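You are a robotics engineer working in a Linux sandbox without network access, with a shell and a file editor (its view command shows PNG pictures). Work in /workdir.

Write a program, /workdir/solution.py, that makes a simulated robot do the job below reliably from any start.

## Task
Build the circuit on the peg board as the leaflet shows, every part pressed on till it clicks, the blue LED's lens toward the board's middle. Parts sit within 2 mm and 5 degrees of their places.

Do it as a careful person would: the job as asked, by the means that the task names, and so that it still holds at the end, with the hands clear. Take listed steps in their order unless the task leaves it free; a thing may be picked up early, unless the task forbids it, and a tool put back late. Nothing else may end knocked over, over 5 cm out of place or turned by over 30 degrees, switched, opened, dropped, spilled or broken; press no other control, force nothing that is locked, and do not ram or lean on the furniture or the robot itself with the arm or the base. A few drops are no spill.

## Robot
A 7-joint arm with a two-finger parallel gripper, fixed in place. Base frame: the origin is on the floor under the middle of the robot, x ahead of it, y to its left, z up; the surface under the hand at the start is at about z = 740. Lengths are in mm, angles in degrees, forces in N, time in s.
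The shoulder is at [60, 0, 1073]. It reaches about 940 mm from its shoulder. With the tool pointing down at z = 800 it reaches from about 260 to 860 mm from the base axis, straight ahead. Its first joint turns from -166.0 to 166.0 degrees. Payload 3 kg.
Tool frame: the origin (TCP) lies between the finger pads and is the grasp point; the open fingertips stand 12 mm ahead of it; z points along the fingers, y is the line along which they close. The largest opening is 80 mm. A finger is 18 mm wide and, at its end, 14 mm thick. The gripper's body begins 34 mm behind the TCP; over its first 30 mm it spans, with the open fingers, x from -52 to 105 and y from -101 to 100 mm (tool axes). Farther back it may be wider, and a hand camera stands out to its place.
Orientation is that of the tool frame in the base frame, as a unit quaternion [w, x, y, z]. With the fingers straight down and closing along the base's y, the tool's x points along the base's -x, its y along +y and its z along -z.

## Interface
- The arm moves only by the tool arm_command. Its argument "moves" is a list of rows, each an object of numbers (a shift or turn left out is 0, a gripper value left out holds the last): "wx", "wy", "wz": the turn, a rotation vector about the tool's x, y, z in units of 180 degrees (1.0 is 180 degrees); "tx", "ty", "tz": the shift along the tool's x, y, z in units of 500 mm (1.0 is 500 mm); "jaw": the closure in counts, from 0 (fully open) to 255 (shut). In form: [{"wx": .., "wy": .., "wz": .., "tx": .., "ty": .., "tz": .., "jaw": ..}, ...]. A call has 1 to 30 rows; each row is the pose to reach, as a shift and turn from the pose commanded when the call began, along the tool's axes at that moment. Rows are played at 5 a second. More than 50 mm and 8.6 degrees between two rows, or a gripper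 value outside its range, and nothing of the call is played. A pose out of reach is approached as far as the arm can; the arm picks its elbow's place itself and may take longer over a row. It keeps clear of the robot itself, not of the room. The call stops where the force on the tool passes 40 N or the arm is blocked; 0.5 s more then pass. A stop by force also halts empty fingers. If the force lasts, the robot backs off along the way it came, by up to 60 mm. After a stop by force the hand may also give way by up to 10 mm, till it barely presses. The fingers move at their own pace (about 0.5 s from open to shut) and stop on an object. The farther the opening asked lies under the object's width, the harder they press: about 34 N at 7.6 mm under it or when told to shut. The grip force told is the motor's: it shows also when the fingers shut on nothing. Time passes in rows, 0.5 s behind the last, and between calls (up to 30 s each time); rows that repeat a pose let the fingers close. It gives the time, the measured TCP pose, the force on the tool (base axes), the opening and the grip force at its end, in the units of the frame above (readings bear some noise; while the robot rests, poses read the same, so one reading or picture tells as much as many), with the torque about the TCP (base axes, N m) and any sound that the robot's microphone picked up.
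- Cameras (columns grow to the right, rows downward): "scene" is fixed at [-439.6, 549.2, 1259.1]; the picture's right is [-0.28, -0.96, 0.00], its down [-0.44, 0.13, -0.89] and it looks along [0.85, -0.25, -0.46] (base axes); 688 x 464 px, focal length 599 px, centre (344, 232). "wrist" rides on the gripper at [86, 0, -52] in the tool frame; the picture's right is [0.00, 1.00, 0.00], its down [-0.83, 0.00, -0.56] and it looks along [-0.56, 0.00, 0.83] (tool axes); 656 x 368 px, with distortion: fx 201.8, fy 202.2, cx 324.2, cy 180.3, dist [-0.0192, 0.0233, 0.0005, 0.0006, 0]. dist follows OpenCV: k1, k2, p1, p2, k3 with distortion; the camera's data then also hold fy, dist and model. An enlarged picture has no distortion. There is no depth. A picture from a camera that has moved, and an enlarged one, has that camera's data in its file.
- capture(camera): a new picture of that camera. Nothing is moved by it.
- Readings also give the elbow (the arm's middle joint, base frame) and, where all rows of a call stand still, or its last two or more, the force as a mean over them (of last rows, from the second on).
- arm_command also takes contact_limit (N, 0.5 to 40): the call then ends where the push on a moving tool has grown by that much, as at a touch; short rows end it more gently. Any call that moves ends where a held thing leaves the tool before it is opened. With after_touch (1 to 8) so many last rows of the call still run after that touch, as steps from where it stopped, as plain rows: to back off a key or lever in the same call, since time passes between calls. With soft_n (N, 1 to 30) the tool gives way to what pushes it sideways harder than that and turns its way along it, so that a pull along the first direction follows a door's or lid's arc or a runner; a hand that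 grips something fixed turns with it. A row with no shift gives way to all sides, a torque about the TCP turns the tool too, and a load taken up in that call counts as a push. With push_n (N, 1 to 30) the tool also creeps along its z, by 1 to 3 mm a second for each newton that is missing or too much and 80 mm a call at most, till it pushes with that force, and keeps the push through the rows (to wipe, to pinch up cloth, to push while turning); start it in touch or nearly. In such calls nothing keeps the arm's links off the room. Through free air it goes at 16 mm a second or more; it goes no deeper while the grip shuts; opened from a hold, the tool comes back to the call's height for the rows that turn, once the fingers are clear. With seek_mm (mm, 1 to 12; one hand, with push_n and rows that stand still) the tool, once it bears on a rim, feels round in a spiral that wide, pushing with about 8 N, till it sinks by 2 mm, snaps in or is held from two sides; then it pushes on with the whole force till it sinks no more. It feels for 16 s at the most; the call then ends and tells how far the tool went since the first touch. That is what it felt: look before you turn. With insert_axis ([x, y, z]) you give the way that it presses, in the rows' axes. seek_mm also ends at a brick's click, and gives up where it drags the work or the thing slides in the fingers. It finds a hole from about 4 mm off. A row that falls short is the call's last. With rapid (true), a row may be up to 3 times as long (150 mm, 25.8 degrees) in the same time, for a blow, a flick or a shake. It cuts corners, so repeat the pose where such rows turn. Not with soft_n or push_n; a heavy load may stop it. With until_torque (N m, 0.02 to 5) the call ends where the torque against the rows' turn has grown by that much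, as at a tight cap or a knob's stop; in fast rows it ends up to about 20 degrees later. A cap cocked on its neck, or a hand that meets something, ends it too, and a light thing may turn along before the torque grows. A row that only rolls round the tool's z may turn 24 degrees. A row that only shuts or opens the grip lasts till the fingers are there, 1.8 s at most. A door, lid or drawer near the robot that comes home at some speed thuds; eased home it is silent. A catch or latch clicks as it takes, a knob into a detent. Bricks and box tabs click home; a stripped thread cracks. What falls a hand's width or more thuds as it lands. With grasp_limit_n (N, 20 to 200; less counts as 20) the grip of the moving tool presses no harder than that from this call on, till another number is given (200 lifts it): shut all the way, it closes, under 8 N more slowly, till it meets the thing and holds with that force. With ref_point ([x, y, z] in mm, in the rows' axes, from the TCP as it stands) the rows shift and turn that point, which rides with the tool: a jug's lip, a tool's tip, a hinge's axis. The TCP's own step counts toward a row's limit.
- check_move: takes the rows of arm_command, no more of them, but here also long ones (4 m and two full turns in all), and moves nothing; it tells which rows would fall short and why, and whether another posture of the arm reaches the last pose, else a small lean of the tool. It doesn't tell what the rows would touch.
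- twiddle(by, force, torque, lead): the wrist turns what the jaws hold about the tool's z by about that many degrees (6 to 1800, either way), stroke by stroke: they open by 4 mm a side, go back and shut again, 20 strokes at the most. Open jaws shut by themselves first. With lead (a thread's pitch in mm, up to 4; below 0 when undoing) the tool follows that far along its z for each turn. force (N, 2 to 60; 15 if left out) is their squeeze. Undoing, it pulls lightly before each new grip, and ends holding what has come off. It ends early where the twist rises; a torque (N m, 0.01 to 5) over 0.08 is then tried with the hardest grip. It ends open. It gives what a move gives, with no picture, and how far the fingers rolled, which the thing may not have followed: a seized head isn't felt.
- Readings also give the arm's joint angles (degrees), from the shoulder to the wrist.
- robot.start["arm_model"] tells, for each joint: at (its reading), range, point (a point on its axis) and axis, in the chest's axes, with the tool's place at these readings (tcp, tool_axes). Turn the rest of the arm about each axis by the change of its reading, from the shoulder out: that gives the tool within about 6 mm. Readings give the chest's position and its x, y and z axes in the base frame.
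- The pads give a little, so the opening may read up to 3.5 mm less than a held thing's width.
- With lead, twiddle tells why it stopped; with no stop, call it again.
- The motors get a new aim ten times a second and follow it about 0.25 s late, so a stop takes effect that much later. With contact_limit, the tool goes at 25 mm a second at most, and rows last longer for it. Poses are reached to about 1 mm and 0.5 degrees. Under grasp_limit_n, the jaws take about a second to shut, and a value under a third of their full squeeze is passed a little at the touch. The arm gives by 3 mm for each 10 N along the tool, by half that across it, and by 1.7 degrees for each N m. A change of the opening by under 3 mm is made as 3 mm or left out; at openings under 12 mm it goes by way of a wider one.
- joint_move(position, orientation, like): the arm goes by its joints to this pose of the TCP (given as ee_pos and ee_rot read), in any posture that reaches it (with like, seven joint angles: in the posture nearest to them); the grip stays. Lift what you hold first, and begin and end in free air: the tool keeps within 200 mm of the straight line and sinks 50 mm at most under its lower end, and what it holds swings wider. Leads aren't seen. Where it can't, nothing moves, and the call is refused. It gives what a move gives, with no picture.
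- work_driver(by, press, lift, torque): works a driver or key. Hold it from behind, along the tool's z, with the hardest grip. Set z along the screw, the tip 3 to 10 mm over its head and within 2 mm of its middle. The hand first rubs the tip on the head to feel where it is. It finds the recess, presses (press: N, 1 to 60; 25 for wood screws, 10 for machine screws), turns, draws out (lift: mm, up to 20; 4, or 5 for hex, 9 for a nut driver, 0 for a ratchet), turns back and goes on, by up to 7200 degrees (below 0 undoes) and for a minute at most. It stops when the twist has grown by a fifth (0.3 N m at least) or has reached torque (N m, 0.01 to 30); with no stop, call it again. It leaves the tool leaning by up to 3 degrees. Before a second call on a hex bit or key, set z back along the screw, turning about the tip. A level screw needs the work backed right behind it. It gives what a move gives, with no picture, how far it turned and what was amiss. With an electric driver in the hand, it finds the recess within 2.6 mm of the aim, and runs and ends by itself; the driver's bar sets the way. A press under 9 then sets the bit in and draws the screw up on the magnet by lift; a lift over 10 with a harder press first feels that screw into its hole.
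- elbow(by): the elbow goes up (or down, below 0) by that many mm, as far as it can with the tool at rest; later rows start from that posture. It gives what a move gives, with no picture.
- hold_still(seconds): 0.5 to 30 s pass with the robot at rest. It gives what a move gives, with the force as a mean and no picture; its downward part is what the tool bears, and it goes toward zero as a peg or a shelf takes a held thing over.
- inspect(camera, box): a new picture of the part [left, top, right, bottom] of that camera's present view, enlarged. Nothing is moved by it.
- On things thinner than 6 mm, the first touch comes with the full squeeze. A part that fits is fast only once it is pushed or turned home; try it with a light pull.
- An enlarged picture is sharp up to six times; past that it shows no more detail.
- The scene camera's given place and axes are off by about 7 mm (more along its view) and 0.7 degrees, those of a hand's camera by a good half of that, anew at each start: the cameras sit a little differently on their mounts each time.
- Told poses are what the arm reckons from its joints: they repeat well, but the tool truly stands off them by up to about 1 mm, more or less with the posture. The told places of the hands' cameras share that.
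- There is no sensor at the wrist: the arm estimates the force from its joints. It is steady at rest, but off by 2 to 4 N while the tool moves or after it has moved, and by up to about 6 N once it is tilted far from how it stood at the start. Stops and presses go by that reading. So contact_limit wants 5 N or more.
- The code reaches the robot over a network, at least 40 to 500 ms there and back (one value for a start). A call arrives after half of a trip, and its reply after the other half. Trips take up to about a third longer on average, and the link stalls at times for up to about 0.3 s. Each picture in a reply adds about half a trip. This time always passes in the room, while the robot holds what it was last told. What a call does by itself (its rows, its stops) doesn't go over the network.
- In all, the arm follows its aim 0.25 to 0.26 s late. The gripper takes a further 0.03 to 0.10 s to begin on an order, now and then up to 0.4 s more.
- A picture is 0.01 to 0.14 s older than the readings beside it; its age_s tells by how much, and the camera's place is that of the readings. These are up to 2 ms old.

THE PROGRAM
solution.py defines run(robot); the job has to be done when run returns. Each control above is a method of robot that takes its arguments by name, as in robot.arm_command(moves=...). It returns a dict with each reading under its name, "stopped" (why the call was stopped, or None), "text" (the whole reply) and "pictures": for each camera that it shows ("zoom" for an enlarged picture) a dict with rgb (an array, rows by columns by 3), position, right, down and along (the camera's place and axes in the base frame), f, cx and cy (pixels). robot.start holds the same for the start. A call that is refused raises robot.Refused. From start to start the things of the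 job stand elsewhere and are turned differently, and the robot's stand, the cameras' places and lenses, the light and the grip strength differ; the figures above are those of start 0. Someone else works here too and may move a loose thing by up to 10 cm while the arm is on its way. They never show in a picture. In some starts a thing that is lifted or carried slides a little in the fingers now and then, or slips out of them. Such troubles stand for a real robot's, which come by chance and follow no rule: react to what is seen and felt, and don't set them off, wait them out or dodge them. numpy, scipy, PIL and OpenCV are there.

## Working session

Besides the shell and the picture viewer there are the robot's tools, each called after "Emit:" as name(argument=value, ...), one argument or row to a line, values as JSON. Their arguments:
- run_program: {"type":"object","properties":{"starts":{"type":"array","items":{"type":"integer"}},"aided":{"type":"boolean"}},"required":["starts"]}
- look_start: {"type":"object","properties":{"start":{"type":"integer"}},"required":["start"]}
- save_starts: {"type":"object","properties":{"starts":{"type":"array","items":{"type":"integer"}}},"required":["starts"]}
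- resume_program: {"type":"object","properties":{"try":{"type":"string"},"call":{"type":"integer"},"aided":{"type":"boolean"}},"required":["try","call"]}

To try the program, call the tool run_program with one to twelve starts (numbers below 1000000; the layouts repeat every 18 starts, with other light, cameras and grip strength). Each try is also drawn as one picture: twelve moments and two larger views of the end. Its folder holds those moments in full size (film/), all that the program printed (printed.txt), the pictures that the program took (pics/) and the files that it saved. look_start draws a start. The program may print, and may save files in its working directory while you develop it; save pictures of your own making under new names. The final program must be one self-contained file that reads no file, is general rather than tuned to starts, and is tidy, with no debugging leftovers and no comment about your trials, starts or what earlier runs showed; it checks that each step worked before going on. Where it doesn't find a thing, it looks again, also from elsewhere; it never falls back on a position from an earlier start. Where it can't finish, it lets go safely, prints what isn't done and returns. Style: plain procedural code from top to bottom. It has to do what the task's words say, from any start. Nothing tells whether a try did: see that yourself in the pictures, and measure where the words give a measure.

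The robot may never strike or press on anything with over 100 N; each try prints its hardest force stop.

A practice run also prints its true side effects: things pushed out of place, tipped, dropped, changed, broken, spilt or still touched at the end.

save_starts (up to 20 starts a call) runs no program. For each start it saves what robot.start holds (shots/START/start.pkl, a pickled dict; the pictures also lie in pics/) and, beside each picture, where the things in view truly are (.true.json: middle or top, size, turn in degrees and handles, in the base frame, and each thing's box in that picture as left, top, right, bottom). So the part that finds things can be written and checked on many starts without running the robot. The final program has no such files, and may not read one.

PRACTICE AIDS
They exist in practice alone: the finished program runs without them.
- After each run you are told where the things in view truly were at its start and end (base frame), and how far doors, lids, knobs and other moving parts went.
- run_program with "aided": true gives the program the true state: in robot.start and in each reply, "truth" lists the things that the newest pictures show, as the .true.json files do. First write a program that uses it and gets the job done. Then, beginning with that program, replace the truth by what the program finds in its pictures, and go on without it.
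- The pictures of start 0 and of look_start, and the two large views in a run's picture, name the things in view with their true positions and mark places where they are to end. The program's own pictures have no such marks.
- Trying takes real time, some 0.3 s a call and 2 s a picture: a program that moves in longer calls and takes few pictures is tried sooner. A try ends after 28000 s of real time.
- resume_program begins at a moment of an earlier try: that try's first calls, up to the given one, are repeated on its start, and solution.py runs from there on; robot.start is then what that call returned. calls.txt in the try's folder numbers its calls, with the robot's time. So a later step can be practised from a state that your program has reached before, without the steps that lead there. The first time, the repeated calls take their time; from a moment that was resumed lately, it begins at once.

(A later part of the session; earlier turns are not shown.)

View /workdir/runs/024_start35/film.png

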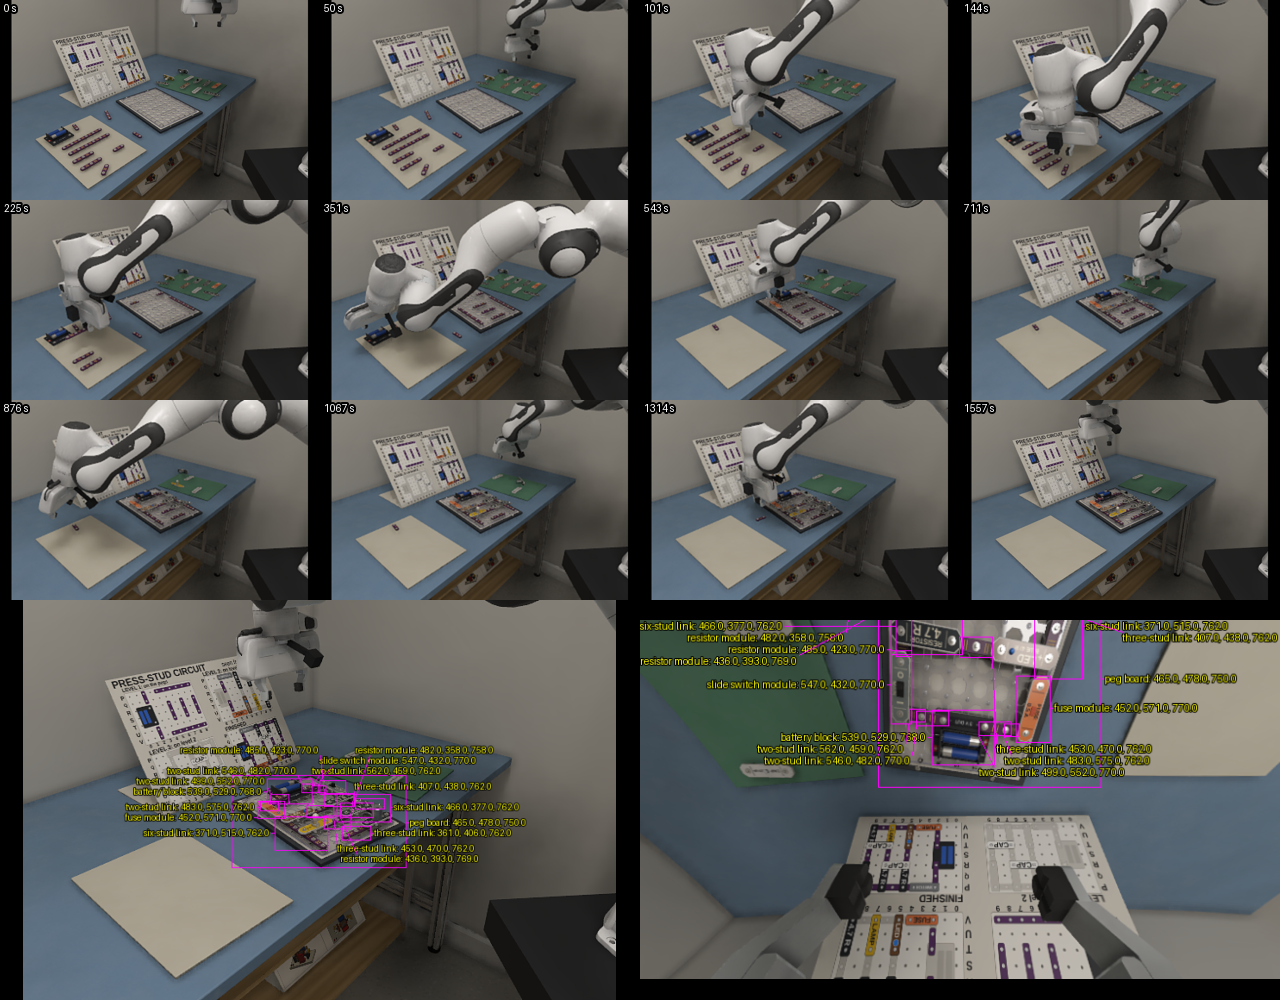

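```bash
cd /workdir && sed -n '/^661 /,/^971 /p' runs/024_start35/log.txt | cut -c1-190; grep -n "180.0, 140.0" runs/024_start35/scans.txt | sed 's/\[\[.*\]\]//' | head -8; python rv.py 024_start35 104 150 | tr '\n' ';'
```

```text
661 board 0.9 [ 0.13  0.41 -0.26  0.11  0.04 -0.02]
661   check 0.97 [ 0.32 -0.11  0.3  -0.14] resistor P5-R5
661 == direct resistor P7-R7 [573. 214. 753.] 0.0 31.2
666 hover 1.0 [ 0.18  0.19 -0.04]
677 gripped 21.1 35.8 [-0.07  0.    7.72]
683 STOP stopped in row 8: the held thing left the tool; the commanded pose is  [446.66 380.52 823.3 ] [13.09  0.78 -0.55] [-1.6 -0.6 -0.3] 10 snap
683 travel stopped in row 8: the held thing left the tool; the commande [446.66 380.52 823.3 ] for [439.88 391.75 822.78] from [573.42 215.29 822.78] 0 [13.09  0.78 -0.55  0.03 -0.01  3.23] 
683 not placed 0.0 stopped in row 8: the held thing left the tool; the commande [447. 381. 823.]
686 board 0.92 [-0.25 -0.33  0.15  0.12  0.05  0.01]
689 board 0.92 [ 0.11  0.21 -0.35  0.13  0.07 -0.01]
690 searched board []
703 board 0.64 [ 0.61 -1.16  0.24 -0.01  0.04  0.07]
727 stock 7 of 8 clutter 1 grounds 3 lacking {'resistor': 1}
727 == direct LED V5-T5 [669. 322. 754.] 0.0 31.2
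734 hover 1.0 [ 0.08 -0.   -0.05]
739 gripped 21.1 35.8 [-0.27 -0.    6.9 ]
750 board 0.88 [-0.7   0.93  0.08  0.08  0.06 -0.06]
753 board 0.91 [ 0.17 -0.19 -0.05  0.13  0.03 -0.02]
754   in hand 0.97 [ 0.14 -0.06 -0.41] [-3.99 -0.07  0.02]
767 press 10.3 snap None [-3.8 -4.6 21.3] 0.1
769   truth [-0.45 -0.25 -0.12]
776 board 0.89 [ 0.   -0.13  0.    0.11  0.04  0.03]
778 board 0.88 [-0.03  0.58 -0.03  0.12  0.06 -0.03]
778   check 0.86 [-0.54 -0.06 -0.61 -0.14] LED V5-T5
779 == transfer resistor [715. 434. 752.] tilt 6 [0. 1. 0.] [-13.    0.   -2.1] 31.2 cost 2.8 lean 0
784 hover 1.0 [ 0.02  0.19 -0.01]
789 gripped 21.1 36.1 [-13.18   0.     8.32]
792 landing [669.51 346.64 754.63] tilt 0 lean 6
798 set down True None 21.1 [ 0.12 -0.4   0.17] [ 25.  48.   4.  96.  -2.  31. -24.]
811 board 0.92 [ 0.03 -0.37 -0.1   0.11  0.03 -0.  ]
814 board 0.9 [-0.34  0.46 -0.02  0.12  0.07 -0.01]
814 searched board []
820 unwind [54. 19. 24. 93. -7. 80.  5.] [73. 18.  2. 93. -0. 79.  0.] None [-0.52 -0.21  0.11 -0.17  0.26 -0.05]
825 unwind [ 43.  18. -22.  94.   6.  79.  -4.] [25. 17. -0. 94.  0. 79. -0.] None [ 0.97 -0.74 -0.1  -0.    0.22 -0.03]
827 board 0.64 [ 0.91 -1.18  0.2  -0.01  0.03  0.07]
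850 stock 6 of 7 clutter 1 grounds 3 lacking {'resistor': 1}
850 == direct resistor P7-R7 [670. 346. 755.] 0.0 31.2
854 hover 1.0 [-0.3   0.23 -0.  ]
858 gripped 21.1 35.3 [-0.11 -0.    7.39]
865 board 0.84 [-0.4   0.86  0.09  0.08  0.05 -0.02]
869 board 0.77 [ 0.14 -0.13 -0.04  0.08  0.05 -0.02]
870   in hand 0.97 [-0.04  0.06 -0.12] [0.14 0.15 0.02]
876 travel None [439.49 390.04 818.04] for [439.52 391.95 822.78] from [439.69 392.64 785.74] 0 [ 1.56  1.12  4.74 -0.39 -0.39  0.3 ] [ 23.  26.  21. 127. -18.  29. -66.]
879 board 0.85 [-0.27  0.1   0.02  0.08  0.05  0.04]
882 board 0.79 [ 0.3  -0.13 -0.05  0.07  0.05 -0.02]
883   in hand 0.94 [-0.81  0.02  0.29] [ 0.48  1.17 -0.09]
891 board 0.84 [-0.24  0.28  0.04  0.07  0.05  0.02]
894 board 0.77 [ 0.29 -0.3  -0.11  0.09  0.07 -0.04]
895   in hand 0.9 [ 0.43  0.03 -0.31] [0.44 0.67 0.  ]
909 press 10.3 snap None [-1.1  0.5 27.2] -0.6
912   truth [0.89 0.03 0.2 ]
920 board 0.87 [-0.33  0.16 -0.    0.12  0.04 -0.01]
922 board 0.86 [-0.04  0.41 -0.11  0.13  0.04  0.  ]
923 unwind [ 32.  35.  24.  89. -22.  62. -61.] [ 50.  33.   2.  89.  -7.  60. -69.] None [ 0.62 -0.24  0.7  -0.19 -0.46 -0.2 ]
923   check 0.2 [ 0.32  0.01 -0.    0.4 ] resistor P7-R7
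929   check 0.27 [ 0.57  0.04 -0.32 -0.06] resistor P7-R7
932 board 0.87 [ 0.02 -0.45 -0.01  0.11  0.03  0.  ]
935 board 0.86 [-0.28  0.42  0.27  0.11  0.07 -0.01]
937 searched board []
947 board 0.64 [ 0.82 -1.4   0.15 -0.    0.02  0.04]
967 stock 5 of 7 clutter 1 grounds 3 lacking {'resistor': 2}
971 == transfer lamp [766. 395. 759.] tilt 102 [1. 0. 0.] [ 0.  0. 12.] 20.8 cost 11.5 lean 27
12:(109, 2, , [180.0, 140.0], [])
13:(109, 2, , [180.0, 140.0], [])
18:(129, 2, , [180.0, 140.0], [])
19:(129, 2, , [180.0, 140.0], [])
23:(154, 2, , [180.0, 140.0], [])
24:(154, 2, , [180.0, 140.0], [])
29:(168, 2, , [180.0, 140.0], [])
30:(168, 2, , [180.0, 140.0], [])
104 n 1 t 568 f 205 [485. 423. 789.] 8 11;105 n 1 t 568 f 483 [485. 423. 789.] 8 11;106 n 1 t 581 f 356 [401. 463. 952.] 8 11;107 n 1 t 582 f 352 [500. 532. 951.] 8 11;108 n 1 t 587 f 563 [571. 211. 789.] 7 12;109 n 1 t 603 f 354 [403. 464. 952.] 7 12;110 n 1 t 605 f 352 [501. 533. 951.] 7 12;111 n 1 t 610 f 205 [ 424.  421. 1140.] 7 12;112 n 1 t 612 f 205 [ 236.  603. 1071.] 7 12;113 n 1 t 615 f 205 [ 614.  232. 1071.] 7 12;114 n 1 t 619 f 425 [556. 322. 832.] 6 12;115 n 1 t 621 f 423 [484. 412. 832.] 6 12;116 n 1 t 625 f 583 [385. 767. 864.] 6 12;117 n 1 t 626 f 579 [277. 805. 864.] 6 12;118 n 1 t 630 f 377 [467. 418. 872.] 7 12;119 n 1 t 632 f 375 [559. 303. 872.] 7 12;120 n 1 t 638 f 554 [670. 322. 788.] 6 12;121 n 1 t 650 f 205 [423. 516. 823.] 6 12;122 n 1 t 652 f 205 [423. 516. 789.] 6 12;123 n 1 t 652 f 488 [423. 516. 789.] 6 12;124 n 1 t 664 f 354 [402. 465. 952.] 6 12;125 n 1 t 666 f 352 [501. 533. 952.] 6 12;126 n 1 t 671 f 694 [707. 424. 787.] 5 13;127 n 1 t 688 f 377 [741. 319. 837.] 5 13;128 n 1 t 690 f 377 [683. 422. 836.] 5 13;129 n 1 t 694 f 354 [403. 465. 952.] 6 13;130 n 1 t 696 f 352 [501. 533. 952.]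 6 13;131 n 1 t 699 f 205 [ 414.  417. 1140.] 6 13;132 n 1 t 703 f 205 [ 223.  591. 1070.] 6 13;133 n 1 t 707 f 205 [ 616.  255. 1070.] 6 13;134 n 1 t 711 f 425 [556. 321. 833.] 5 13;135 n 1 t 713 f 425 [483. 411. 832.] 5 13;136 n 1 t 717 f 588 [384. 767. 863.] 5 13;137 n 1 t 718 f 579 [276. 805. 865.] 5 13;138 n 1 t 722 f 377 [467. 418. 873.] 6 13;139 n 1 t 724 f 377 [558. 303. 873.] 6 13;140 n 1 t 728 f 554 [670. 346. 790.] 5 13;141 n 1 t 737 f 205 [439. 392. 823.] 5 13;142 n 1 t 739 f 205 [439. 391. 790.] 5 13;143 n 1 t 739 f 483 [439. 391. 790.] 5 13;144 n 1 t 744 f 205 [440. 392. 824.] 5 13;145 n 1 t 745 f 205 [440. 393. 790.] 5 13;146 n 1 t 745 f 486 [440. 393. 790.] 5 13;147 n 1 t 749 f 205 [440. 390. 820.] 5 13;148 n 1 t 750 f 205 [440. 390. 786.] 5 13;149 n 1 t 750 f 501 [440. 390. 786.] 5 13;150 n 1 t 765 f 354 [402. 464. 952.] 5 13;
```

```bash
cd /workdir && ls && wc -l src/* && cat mk.sh && cat dev.py
```

```text
an1.py
an2.py
an3.py
an4.py
an5.py
an6.py
an7.py
base.py
cal0.pkl
data.py
dev.py
exp1.py
exp12.py
exp13.py
exp2.py
exp3.py
exp4.py
exp5.py
lib.py
mk.sh
mod0.py
odd.py
pics
r1.txt
r2.txt
reg.py
rs.py
runs
rv.py
scans.txt
sheet.py
shots
solution.py
src
src_v015
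start0
t1.py
t10.py
t11.py
t12.py
t13.py
t14.py
t15.py
t16.py
t17.py
t18.py
t19.py
t2.py
t20.py
t21.py
t22.py
t23.py
t24.py
t25.py
t26.py
t27.py
t28.py
t29.py
t3.py
t30.py
t31.py
t32.py
t33.py
t34.py
t35.py
t4.py
t5.py
t6.py
t7.py
t8.py
t9.py
view
vis.py
   66 src/a_geom.py
  106 src/b_shapes.py
  145 src/c_arm.py
  167 src/d_pics.py
  133 src/e_board.py
  144 src/f_table.py
   55 src/g_travel.py
   89 src/h_parts.py
  198 src/i_find.py
  160 src/j_plan.py
  220 src/k_act.py
  153 src/y_job.py
 1636 total
#!/bin/bash
# ./mk.sh: lib.py + solution.py with logging; ./mk.sh final: the clean program
cd /workdir
cat src/[a-y]*.py dev.py > lib.py
if [ "$1" = final ]; then cat src/[a-y]*.py | grep -v '#dbg$' > solution.py; elif [ "$1" = dev ]; then cp lib.py solution.py; elif [ -n "$1" ]; then cat lib.py $1 > solution.py; fi
true


import pickle as _pickle, time as _time
np.set_printoptions(precision=2, suppress=True, linewidth=200)
def pack(v):
    d = dict(vars(v)); d['image'] = cv2.imencode('.png', v.image[..., :3].astype(np.uint8))[1]; d['clear'] = np.packbits(v.clear > .5)
    return {k: d[k] for k in ('told', 'pose', 'f', 'image', 'centre', 'clear', 'tool', 'opening') if k in d}
def unpack(d):
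    v = SimpleNamespace(**d); rgb = cv2.imdecode(v.image, 1); h, w = rgb.shape[:2]
    v.image = np.dstack([rgb, np.zeros((h, w))]).astype(np.float32); v.clear = np.unpackbits(v.clear)[:h*w].reshape(h, w).astype(np.float32); return v
def dump(name, obj): _pickle.dump(obj, open(name + '.pkl', 'wb'))
def bgr(v): return v.image[..., 2::-1].clip(0, 255).astype(np.uint8).copy()
def overlay(v, model, T, im=None, col=(0, 255, 0), up=1):
    im = cv2.resize(bgr(v), None, fx=up, fy=up, interpolation=cv2.INTER_CUBIC) if im is None else im
    e = model.edges; eye = (inv(T) @ v.pose)[:3, 3]
    f = np.einsum("nij,nj->ni", e["faces"], eye - e["at"]); e = e[f.prod(1) < 0]
    e = e[~crossings(model.solids, e['at'], eye)[0]]
    for p in pixels(v, e['at'], T):
        if np.abs(p).max() < 3000: cv2.circle(im, tuple(int(round(16*((x+.5)*up-.5))) for x in p), 12, col, -1, cv2.LINE_AA, 4)
    return im
_LOG = dict(n=0, k=0, t0=_time.time())
def note(*a, pic=None):
    txt = ' '.join(str(np.round(x, 2)) if isinstance(x, np.ndarray) and x.dtype.kind == 'f' or isinstance(x, list) and x and all(isinstance(y, float) for y in x) else str(x) for x in a)
    if pic is not None:
        _LOG['n'] += 1; txt += f" [{_LOG['n']}]"
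        cv2.imwrite(f"o{_LOG['n']:03d}.jpg", overlay(*pic))
    with open('log.txt', 'a') as f: f.write(f"{_time.time() - _LOG['t0']:.0f} {txt}\n")
_look = look
def look(job, points, zoom=6.0, past_load=True):
    v = _look(job, points, zoom, past_load); _LOG['k'] = _LOG.get('k', 0) + 1
    st = {k: getattr(job, k) for k in ('board', 'correction', 'table', 'plan', 'leaflet', 'grounds', 'white', 'clutter', 'tall', 'perches', 'failed', 'doubt', 'shift') if hasattr(job, k)}
    st['loose'] = [(p.kind.name, p.pose) for p in job.loose]; st['done'] = [p.name for p in job.done]; st['seats'] = [p.pose for p in job.done]
    dump(f"v{_LOG['k']:03d}", dict(view=pack(v), state=st, n=_LOG['n'], time=job.reading['time']))
    return v

_identify = identify
def identify(job, views, frame, half, scale=0.5):
    n = len(job.loose); _identify(job, views, frame, half, scale)
    if _LOG['k']: open('scans.txt', 'a').write(repr((_LOG['k'] - len(views) + 1, len(views), frame.round(3).tolist(), [float(h) for h in half], [(p.kind.name, round(tilt_of(p.pose))) for p in job.loose[n:]])) + '\n')
```

```bash
cd /workdir && cat src/y_job.py
```

```text
# ---------------------------------------------------------------- the job


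def new_job(robot):
    start = robot.start
    model = {key: np.array(value) for key, value in start["arm_model"].items()}
    chest = np.array(start["chest position"])
    return SimpleNamespace(robot=robot, reading=start, aim=told_pose(start), shift=np.zeros(3), heard="",
                           correction=np.eye(4), arm_model=model, chest=chest, shoulder=chest + (60, 0, 0),
                           table=TABLE, reached={}, loose=[], clutter=[], load=None, todo=places_of_circuit(), done=[],
                           failed=[], doubt=0, dice=np.random.default_rng(0))


def prepare(job):
    """Finds the board, calibrates the hand camera on it, and takes stock of the table."""
    for _ in range(3):
        found = find_board(job)
        if not found:
            return False
        job.board, view = found
        if calibrate(job, view):
            break
    else:
        return False
    facing = azimuth(job, job.board[:3, 3])
    job.plan = pose((*job.board[:2, 3], job.table)) @ turn("z", facing - 90)
    twist = (heading(job.board[:3, 1]) - facing + 60) % 180 - 60
    job.perches = [inv(job.board) @ camera_at(job, job.board[:3, 3], 265, twist, 12, aside) for aside in (60, -60)]
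    take_stock(job)
    job.reference = look_over_board(job)
    return True


def take_stock(job):
    """Finds the leaflet, the mats and the loose parts on the table."""
    views = look_over_table(job)
    if sight_board(job, views[:1]) is None and follow_board(job):
        views = look_over_table(job)
    job.leaflet = find_leaflet(job, views)
    job.grounds = find_grounds(job, views)
    job.tall = [job.leaflet] + find_walls(job)
    survey(job, views)
    if any(lacking(job, place.kind) < 0 for place in job.todo):
        note("excess", {p.kind.name: lacking(job, p.kind) for p in job.todo if lacking(job, p.kind)})  #dbg
        survey(job, views)
    note("stock", len(job.loose), "of", len(job.todo), "clutter", len(job.clutter), "grounds", len(job.grounds), "lacking", {p.kind.name: lacking(job, p.kind) for p in job.todo if lacking(job, p.kind)})  #dbg


def search_board(job):
    """Finds the parts that have fallen on the board since the last one was mounted."""
    job.loose = [part for part in job.loose if not on_board(job, part)]
    views = look_over_board(job)
    for view, before in zip(views, job.reference):
        mark_changes(view, before)
    for height in (4, 16) if views and job.reference else ():
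        identify(job, views, job.board @ lift(height), (180, 140))
    note("searched board", [(p.kind.name, p.pose[:3, 3].round().tolist(), round(tilt_of(p.pose))) for p in job.loose if on_board(job, p)])  #dbg


def shown_on(job, views, place):
    """Whether the views show the part at its place on the board."""
    model = SimpleNamespace(edges=place.kind.print.edges,
                            solids=place.kind.solids + solids_of(job.done, inv(place.pose)))
    T = job.board @ place.pose
    found, share = fit(views, model, T, (2, 1, 0.6), (0.1, 0.1, 0.5, 3, 3, 0.1)) if views else (T, 0)
    error = unstep(inv(T) @ found)
    note("  check", round(share, 2), error[[0, 1, 2, 5]], place.name)  #dbg
    return share > 0.4 and norm(error[:2]) < 2 and abs(error[5]) < 3


def sits(job, views, place):
    """Whether the part sits at its place, by these views or else by closer ones."""
    middle = apply(job.board @ place.pose, (0, place.kind.middle, 0))
    return shown_on(job, views, place) or shown_on(job, look_from_two_sides(job, middle, (55, 55)), place)


def mount(job, place, grip):
    """Fetches a part and presses it on at its place."""
    if not (pick(job, grip) and press_on(job)):
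        note("not placed", job.load and job.reading["opening"], str(job.reading["stopped"])[:60], tool_pose(job)[:3, 3].round())  #dbg
        if job.load and holding(job):
            set_down(job)
        job.load = None
        return False
    views, place.pose = look_over_board(job), grip.seat
    if not sits(job, views, place):
        return False
    job.reference = views
    job.done.append(place)
    job.todo = [other for other in job.todo if other is not place]
    return True


def transfer(job, parts):
    """Lays one of these parts flat on a free spot. None if none of them can be gripped."""
    grip = plan_transfer(job, parts)
    if grip: note("== transfer", grip.kind.name, grip.part.pose[:3, 3].round(), "tilt", round(tilt_of(grip.part.pose)), grip.hold.axis, grip.hold.centre, grip.opening, "cost", round(grip.cost, 1), "lean", round(180 - tilt_of(grip.tool)))  #dbg
    return grip and pick(job, grip) and set_down(job)


def advance(job, places):
    """One step toward filling these places. False if it went wrong."""
    went = transfer(job, [part for part in job.loose if on_board(job, part)])
    if went is not None:
        return went
    for place in places:
        grip = plan_direct(job, place)
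        if grip:
            note("== direct", place.name, grip.part.pose[:3, 3].round(), grip.hold.centre[0], grip.opening)  #dbg
            return mount(job, place, grip)
    if min(room_over(job, job.board, place) for place in places) < 4 and shift_board(job):
        return True
    wanted = [part for part in job.loose if any(part.kind is place.kind for place in places)]
    in_the_way = [part for part in job.loose if part.kind is OVERTURNED or not any(part is other for other in wanted)
                  and (wanted or job.clutter) and clearance(solids_of([part]), solids_of(wanted) + job.clutter, 25) < 25]
    for parts in [[part] for part in wanted + in_the_way]:
        went = transfer(job, parts)
        if went is not None:
            return went
    note("== no plan", [place.name for place in places])  #dbg
    return False


def build(job):
    """Fills the places level by level; after a mishap it finds out again where everything is."""
    steps = 0
    while job.todo and steps < 14 and job.doubt < 8:
        steps, count = steps + 1, len(job.todo)
        if not advance(job, [place for place in job.todo if place.level == job.todo[0].level]):
            job.doubt += 1
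            rise(job)
        if len(job.todo) < count:
            steps, job.doubt = 0, 0
        elif any(lacking(job, place.kind) > 0 for place in job.todo) or job.doubt > 1:
            search_board(job)
            if any(lacking(job, place.kind) > 0 for place in job.todo) or job.doubt > 1:
                take_stock(job)


def run(robot):
    job = new_job(robot)
    try:
        if prepare(job):
            build(job)
            job.todo += [place for place in job.done if not sits(job, job.reference, place)]
    except robot.Refused as refusal:
        print(f"The robot refused a call: {refusal}")
        if job.load:
            set_down(job)
    move(job, lift(max(0, job.table + 250 - aim_of(job)[2, 3])) @ aim_of(job), 80)
    print("Not done: " + ", ".join(place.name for place in job.todo) if job.todo else "The circuit is built.")
```

```bash
cd /workdir && cat src/a_geom.py src/b_shapes.py src/c_arm.py
```

```text
"""Builds the press-stud circuit of the leaflet on the peg board.

The hand camera is calibrated on the board. Then the parts are fetched level by level: each is
measured where it lies, laid flat first if it cannot be taken as it is, measured again in the
fingers over its place, seated, pressed till it snaps, and checked. Lengths are in mm, angles in
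degrees, poses are 4 x 4 matrices in the robot's base frame.
"""
from itertools import product
from types import SimpleNamespace

import cv2
import numpy as np
from numpy.linalg import inv, norm
from scipy.optimize import least_squares
from scipy.spatial import ConvexHull
from scipy.spatial.transform import Rotation

# ---------------------------------------------------------------- poses


def pose(position=(0, 0, 0), rotation=None):
    T = np.eye(4)
    T[:3, 3] = position
    if rotation is not None:
        T[:3, :3] = rotation
    return T


def step(v):
    """Pose from a shift and a rotation vector."""
    return pose(v[:3], cv2.Rodrigues(np.radians(np.array(v[3:6], float)))[0])


def unstep(T):
    return np.r_[T[:3, 3], Rotation.from_matrix(T[:3, :3]).as_rotvec(degrees=True)]


def turn(axis, angle):
    return step(np.r_[0, 0, 0, angle * np.eye(3)["xyz".index(axis)]])


def lift(height):
    return pose((0, 0, height))


def apply(T, points):
    return np.asarray(points, float) @ T[:3, :3].T + T[:3, 3]


def unit(v):
    return v / (norm(v, axis=-1, keepdims=True) + 1e-9)


def heading(v):
    return float(np.degrees(np.arctan2(v[1], v[0])))


def angle_between(a, b):
    return float(np.degrees(np.arctan2(norm(np.cross(a, b)), np.dot(a, b))))


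def tilt_of(T):
    return angle_between(T[:3, 2], (0, 0, 1))


DOWN = turn("y", 180)


# ---------------------------------------------------------------- shapes
# A solid is convex. An edge sample lies between two faces and shows where just one of them faces
# the camera; its tint weighs the picture's channels so that the inner side reads higher.

EDGE = np.dtype([("at", float, 3), ("along", float, 3), ("out", float, 3), ("faces", float, (2, 3)),
                 ("tint", float, 4), ("width", float)])
RED, GREEN, BLUE, THING = np.eye(4)
LIGHT = (RED + GREEN + BLUE) / 3


def rectangle(hx, hy, x=0.0, y=0.0):
    return np.array([(hx, -hy), (hx, hy), (-hx, hy), (-hx, -hy)]) + np.array((x, y), float)


def octagon(hx, hy, cut, x=0.0, y=0.0):
    half = np.array([(hx, cut - hy), (hx, hy - cut), (hx - cut, hy), (cut - hx, hy)])
    return np.vstack([half, -half]) + np.array((x, y), float)


def circle(r, x=0.0, y=0.0, sides=16):
    angles = np.arange(sides) * 2 * np.pi / sides
    return np.stack([x + r * np.cos(angles), y + r * np.sin(angles)], 1)


def prism(outline, *heights):
    return np.vstack([np.c_[outline, np.full(len(outline), z)] for z in heights])


def spaced(a, b, gap):
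    count = max(1, round(norm(b - a) / gap))
    return a + np.outer((np.arange(count) + 0.5) / count, b - a)


def marks(outline, z, tint, width=0.0, gap=2.0, up=1):
    """Samples along a printed outline (anticlockwise) or stroke that faces up or down; width makes it a drawn line."""
    corners = prism(np.asarray(outline, float), z)
    pairs = zip(corners, np.roll(corners, -1, 0)) if len(corners) > 2 else [corners]
    return np.array([(at, unit(b - a), np.cross(unit(b - a), (0, 0, 1)), ((0, 0, up), (0, 0, -up)), tint, width)
                     for a, b in pairs for at in spaced(a, b, gap)], EDGE)


def solid(*corners):
    """The convex hull of the corners, with samples along its edges."""
    hull = ConvexHull(np.vstack(corners))
    gap, rows = max(3.0, np.ptp(hull.points, axis=0).max() / 50), []
    for i, j in ((i, j) for i, row in enumerate(hull.neighbors) for j in row if i < j):
        faces = hull.equations[[i, j], :3]
        if faces[0] @ faces[1] < 0.999:
            a, b = hull.points[np.intersect1d(hull.simplices[i], hull.simplices[j])]
            rows += [(at, unit(b - a), unit(faces.sum(0)), faces, THING, 0) for at in spaced(a, b, gap)]
    edges, corners = np.array(rows, EDGE), hull.points[hull.vertices]
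    return SimpleNamespace(corners=corners, points=np.vstack([corners, edges["at"]]), edges=edges,
                           planes=np.unique(hull.equations.round(4), axis=0))


def placed(T, solids):
    back = inv(T)
    return [SimpleNamespace(corners=apply(T, s.corners), points=apply(T, s.points), planes=s.planes @ back)
            for s in solids]


def crossings(solids, points, eye):
    """Whether the solids lie before, and behind, each point as seen from the eye."""
    planes = np.vstack([s.planes for s in solids])
    firsts = np.cumsum([0] + [len(s.planes) for s in solids[:-1]])
    height = points @ planes[:, :3].T + planes[:, 3] + 0.1
    rate = (eye - points) @ planes[:, :3].T + 1e-9
    enter = np.maximum.reduceat(np.where(rate < 0, -height / rate, -np.inf), firsts, 1)
    leave = np.minimum.reduceat(np.where(rate > 0, -height / rate, np.inf), firsts, 1)
    return ((enter < leave) & (leave > 0) & (enter < 1)).any(1), ((enter < leave) & (enter < 0)).any(1)


def outside(s, points):
    """How far the points lie outside a solid; below zero inside it."""
    return (np.atleast_2d(points) @ s.planes[:, :3].T + s.planes[:, 3]).max(1)


def clearance(these, those, enough=10.0):
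    """The least distance between two sets of solids, as far as it is under enough."""
    low, high = np.array([s.corners.min(0) for s in those]), np.array([s.corners.max(0) for s in those])
    for s in these:
        for k in np.flatnonzero(((low < s.corners.max(0) + enough) & (high > s.corners.min(0) - enough)).all(1)):
            enough = min(enough, outside(those[k], s.points).min(), outside(s, those[k].points).min())
            if enough < 0:
                return enough
    return enough


# ---------------------------------------------------------------- the hand

MOUNT = pose((86.2, 0, -52.4)) @ turn("y", -34.2) @ turn("z", 90)
FINGER = [solid(prism(rectangle(8.2, 7, 0, 7), 12), prism(rectangle(9, 7.5, 0, 7.5), -7)),
          solid(prism(rectangle(9, 3.8, 0, 11.2), -6), prism(rectangle(10.5, 6.3, 0, 20.3), -23)),
          solid(prism(rectangle(10.5, 7.8, 0, 18.8), -22, -35))]
BODY = [solid(prism(rectangle(22, 101), -34, -107)),
        solid(prism(rectangle(53, 45), -45, -107)),
        solid(prism(rectangle(33, 32, 63), -48), prism(rectangle(39, 32, 69), -67, -107)),
        solid(prism(circle(46), -107), prism(circle(62), -170, -270))]
STRAIGHTEST_ELBOW = 33.0


def fingers(T, opening):
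    finger = pose((0, opening / 2, 0))
    return placed(T @ finger, FINGER) + placed(T @ turn("z", 180) @ finger, FINGER)


# ---------------------------------------------------------------- the arm


def told_pose(reading):
    w, x, y, z = reading["ee_rot"]
    return pose(reading["ee_pos"], Rotation.from_quat([x, y, z, w]).as_matrix())


def tool_pose(job):
    """Where the tool is, in the frame that the hand camera measures in."""
    return pose(-job.shift) @ told_pose(job.reading)


def azimuth(job, point):
    return heading(np.asarray(point)[:2] - job.shoulder[:2])


def radius(job, point):
    return float(norm(np.asarray(point)[:2] - job.shoulder[:2]))


def lean_and_twist(job, T):
    """A tool orientation as a lean from straight down, and a twist within the wrist's range."""
    axis = np.cross((0, 0, -1), T[:3, 2])
    lean = axis / max(norm(axis), 1e-9) * angle_between((0, 0, -1), T[:3, 2])
    upright = inv(step(np.r_[0, 0, 0, lean])) @ T @ DOWN
    facing = azimuth(job, T[:3, 3])
    return lean, facing + (heading(upright[:3, 0]) - facing + 135) % 360 - 135


def line(job, A, B, stride=45.0):
    """Poses from A (left out) to B, spaced as the arm's rows may be."""
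    (lean_a, twist_a), (lean_b, twist_b) = lean_and_twist(job, A), lean_and_twist(job, B)
    turned = norm(lean_b - lean_a) + abs(twist_b - twist_a)
    count = max(1, int(np.ceil(max(norm(B[:3, 3] - A[:3, 3]) / stride, turned / min(8.0, stride)))))
    poses = []
    for f in np.arange(1, count + 1) / count:
        place = (1 - f) * A[:3, 3] + f * B[:3, 3]
        lean, twist = (1 - f) * lean_a + f * lean_b, (1 - f) * twist_a + f * twist_b
        poses.append(step(np.r_[place, lean]) @ turn("z", twist) @ DOWN)
    return poses


def aim_of(job):
    return pose(-job.shift) @ job.aim


def play(job, poses, opening=None, pressing=False, **options):
    """Runs the tool through poses. False if the arm was stopped or fell short."""
    for first in range(0, len(poses), 21):
        chunk = [pose(job.shift) @ T for T in poses[first:first + 21]]
        rows = []
        for T in chunk:
            v = unstep(inv(job.aim) @ T) / (500, 500, 500, 180, 180, 180)
            rows.append(dict(zip(("tx", "ty", "tz", "wx", "wy", "wz"), map(float, v))))
            if opening is not None:
                rows[-1]["jaw"] = int(np.clip(round(255 * (1 - opening / 80)), 0, 255))
        job.reading = job.robot.arm_command(moves=rows, **options)
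        job.heard += str(job.reading.get("heard", ""))
        job.aim = chunk[-1]
        miss = unstep(inv(job.aim) @ told_pose(job.reading))
        job.miss = miss  #dbg
        if job.reading["stopped"] and "asked" not in job.reading["stopped"]: note("STOP", job.reading["stopped"][:70], tool_pose(job)[:3, 3], miss[:3], job.reading["ft_force"], len(chunk), job.heard)  #dbg
        short = not pressing and (norm(miss[:3]) > 3.5 or norm(miss[3:]) > 2)
        if job.reading["stopped"] or short:
            job.aim = told_pose(job.reading)
            return False
    return True


def move(job, T, opening=None, stride=45.0, **options):
    return play(job, line(job, aim_of(job), T, stride) + [T], opening, **options)


def settle(job, T):
    """Moves to T and trims away the error that the joints' friction leaves."""
    goal = T
    for _ in range(4):
        if not move(job, goal, stride=10):
            return False
        miss = unstep(inv(tool_pose(job)) @ T)
        if norm(miss[:2]) < 0.35 and abs(miss[2]) < 0.6 and norm(miss[3:]) < 0.35:
            break
        goal = goal @ step(0.8 * miss)
    return True


def set_jaws(job, opening, **options):
    play(job, [aim_of(job)] * 3, opening, pressing=True, **options)


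def arm_pose(job, joints):
    """The tool's pose at these joint angles, and each joint's axis and a point on it."""
    model = job.arm_model
    T, axes, points = pose(job.chest), [], []
    for angle, at, point, axis in zip(joints, model["at"], model["point"], model["axis"]):
        axes.append(T[:3, :3] @ axis)
        points.append(apply(T, point))
        R = cv2.Rodrigues(np.radians(angle - at) * np.array(axis))[0]
        T = T @ pose(point - R @ point, R)
    return T @ pose(model["tcp"], np.transpose(model["tool_axes"])), np.array(axes), np.array(points)


def posture(job, T):
    """The height of the wrist's underside in an elbow-up posture that reaches T with room to spare, or None."""
    low, high = np.transpose(job.arm_model["range"]) + [[4], [-4]]
    low[3] = STRAIGHTEST_ELBOW
    facing = azimuth(job, T[:3, 3])
    joints = np.clip([facing, 35, 0, 95, 0, 50, facing - lean_and_twist(job, T)[1]], low, high)
    before = np.inf
    for _ in range(40):
        now, axes, points = arm_pose(job, joints)
        spin = cv2.Rodrigues(T[:3, :3] @ now[:3, :3].T)[0].ravel()
        error = np.r_[T[:3, 3] - now[:3, 3], 300 * spin]
        if norm(error) < 1:
            return points[5, 2] + min(0, 90 * axes[5, 2]) - 52
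        if abs(before - norm(error)) < 0.01 * norm(error):
            break
        before = norm(error)
        J = np.hstack([np.cross(axes, now[:3, 3] - points), 300 * axes]).T
        push = J.T @ error
        weight = np.where(((joints <= low) & (push < 0)) | ((joints >= high) & (push > 0)), 0.0, 1.0)
        weight[2] *= 0.05
        change = np.degrees(weight * (J.T @ np.linalg.solve((J * weight) @ J.T + 100 * np.eye(6), error)))
        joints = np.clip(joints + change * min(1, 20 / (np.abs(change).max() + 1e-9)), low, high)
        if abs(joints[2]) > 25:
            break
    return None


def unwind(job):
    """The upper arm winds round as the tool goes about, and the elbow sags. High over the table, this undoes it."""
    joints, facing = job.reading["joint angles"], azimuth(job, job.aim[:3, 3])
    if abs(joints[2]) > 20:
        like = [facing, 0, 0, joints[3], 0, joints[5], facing - lean_and_twist(job, job.aim)[1]]
        here = job.reading
        try:
            job.reading = job.robot.joint_move(position=here["ee_pos"], orientation=here["ee_rot"], like=list(map(float, like)))
        except job.robot.Refused:
            note("unwind refused")  #dbg
            return
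        note("unwind", np.round(joints), np.round(job.reading["joint angles"]), job.reading["stopped"], unstep(inv(job.aim) @ told_pose(job.reading)))  #dbg
        job.aim = told_pose(job.reading if job.reading["stopped"] else here)
```

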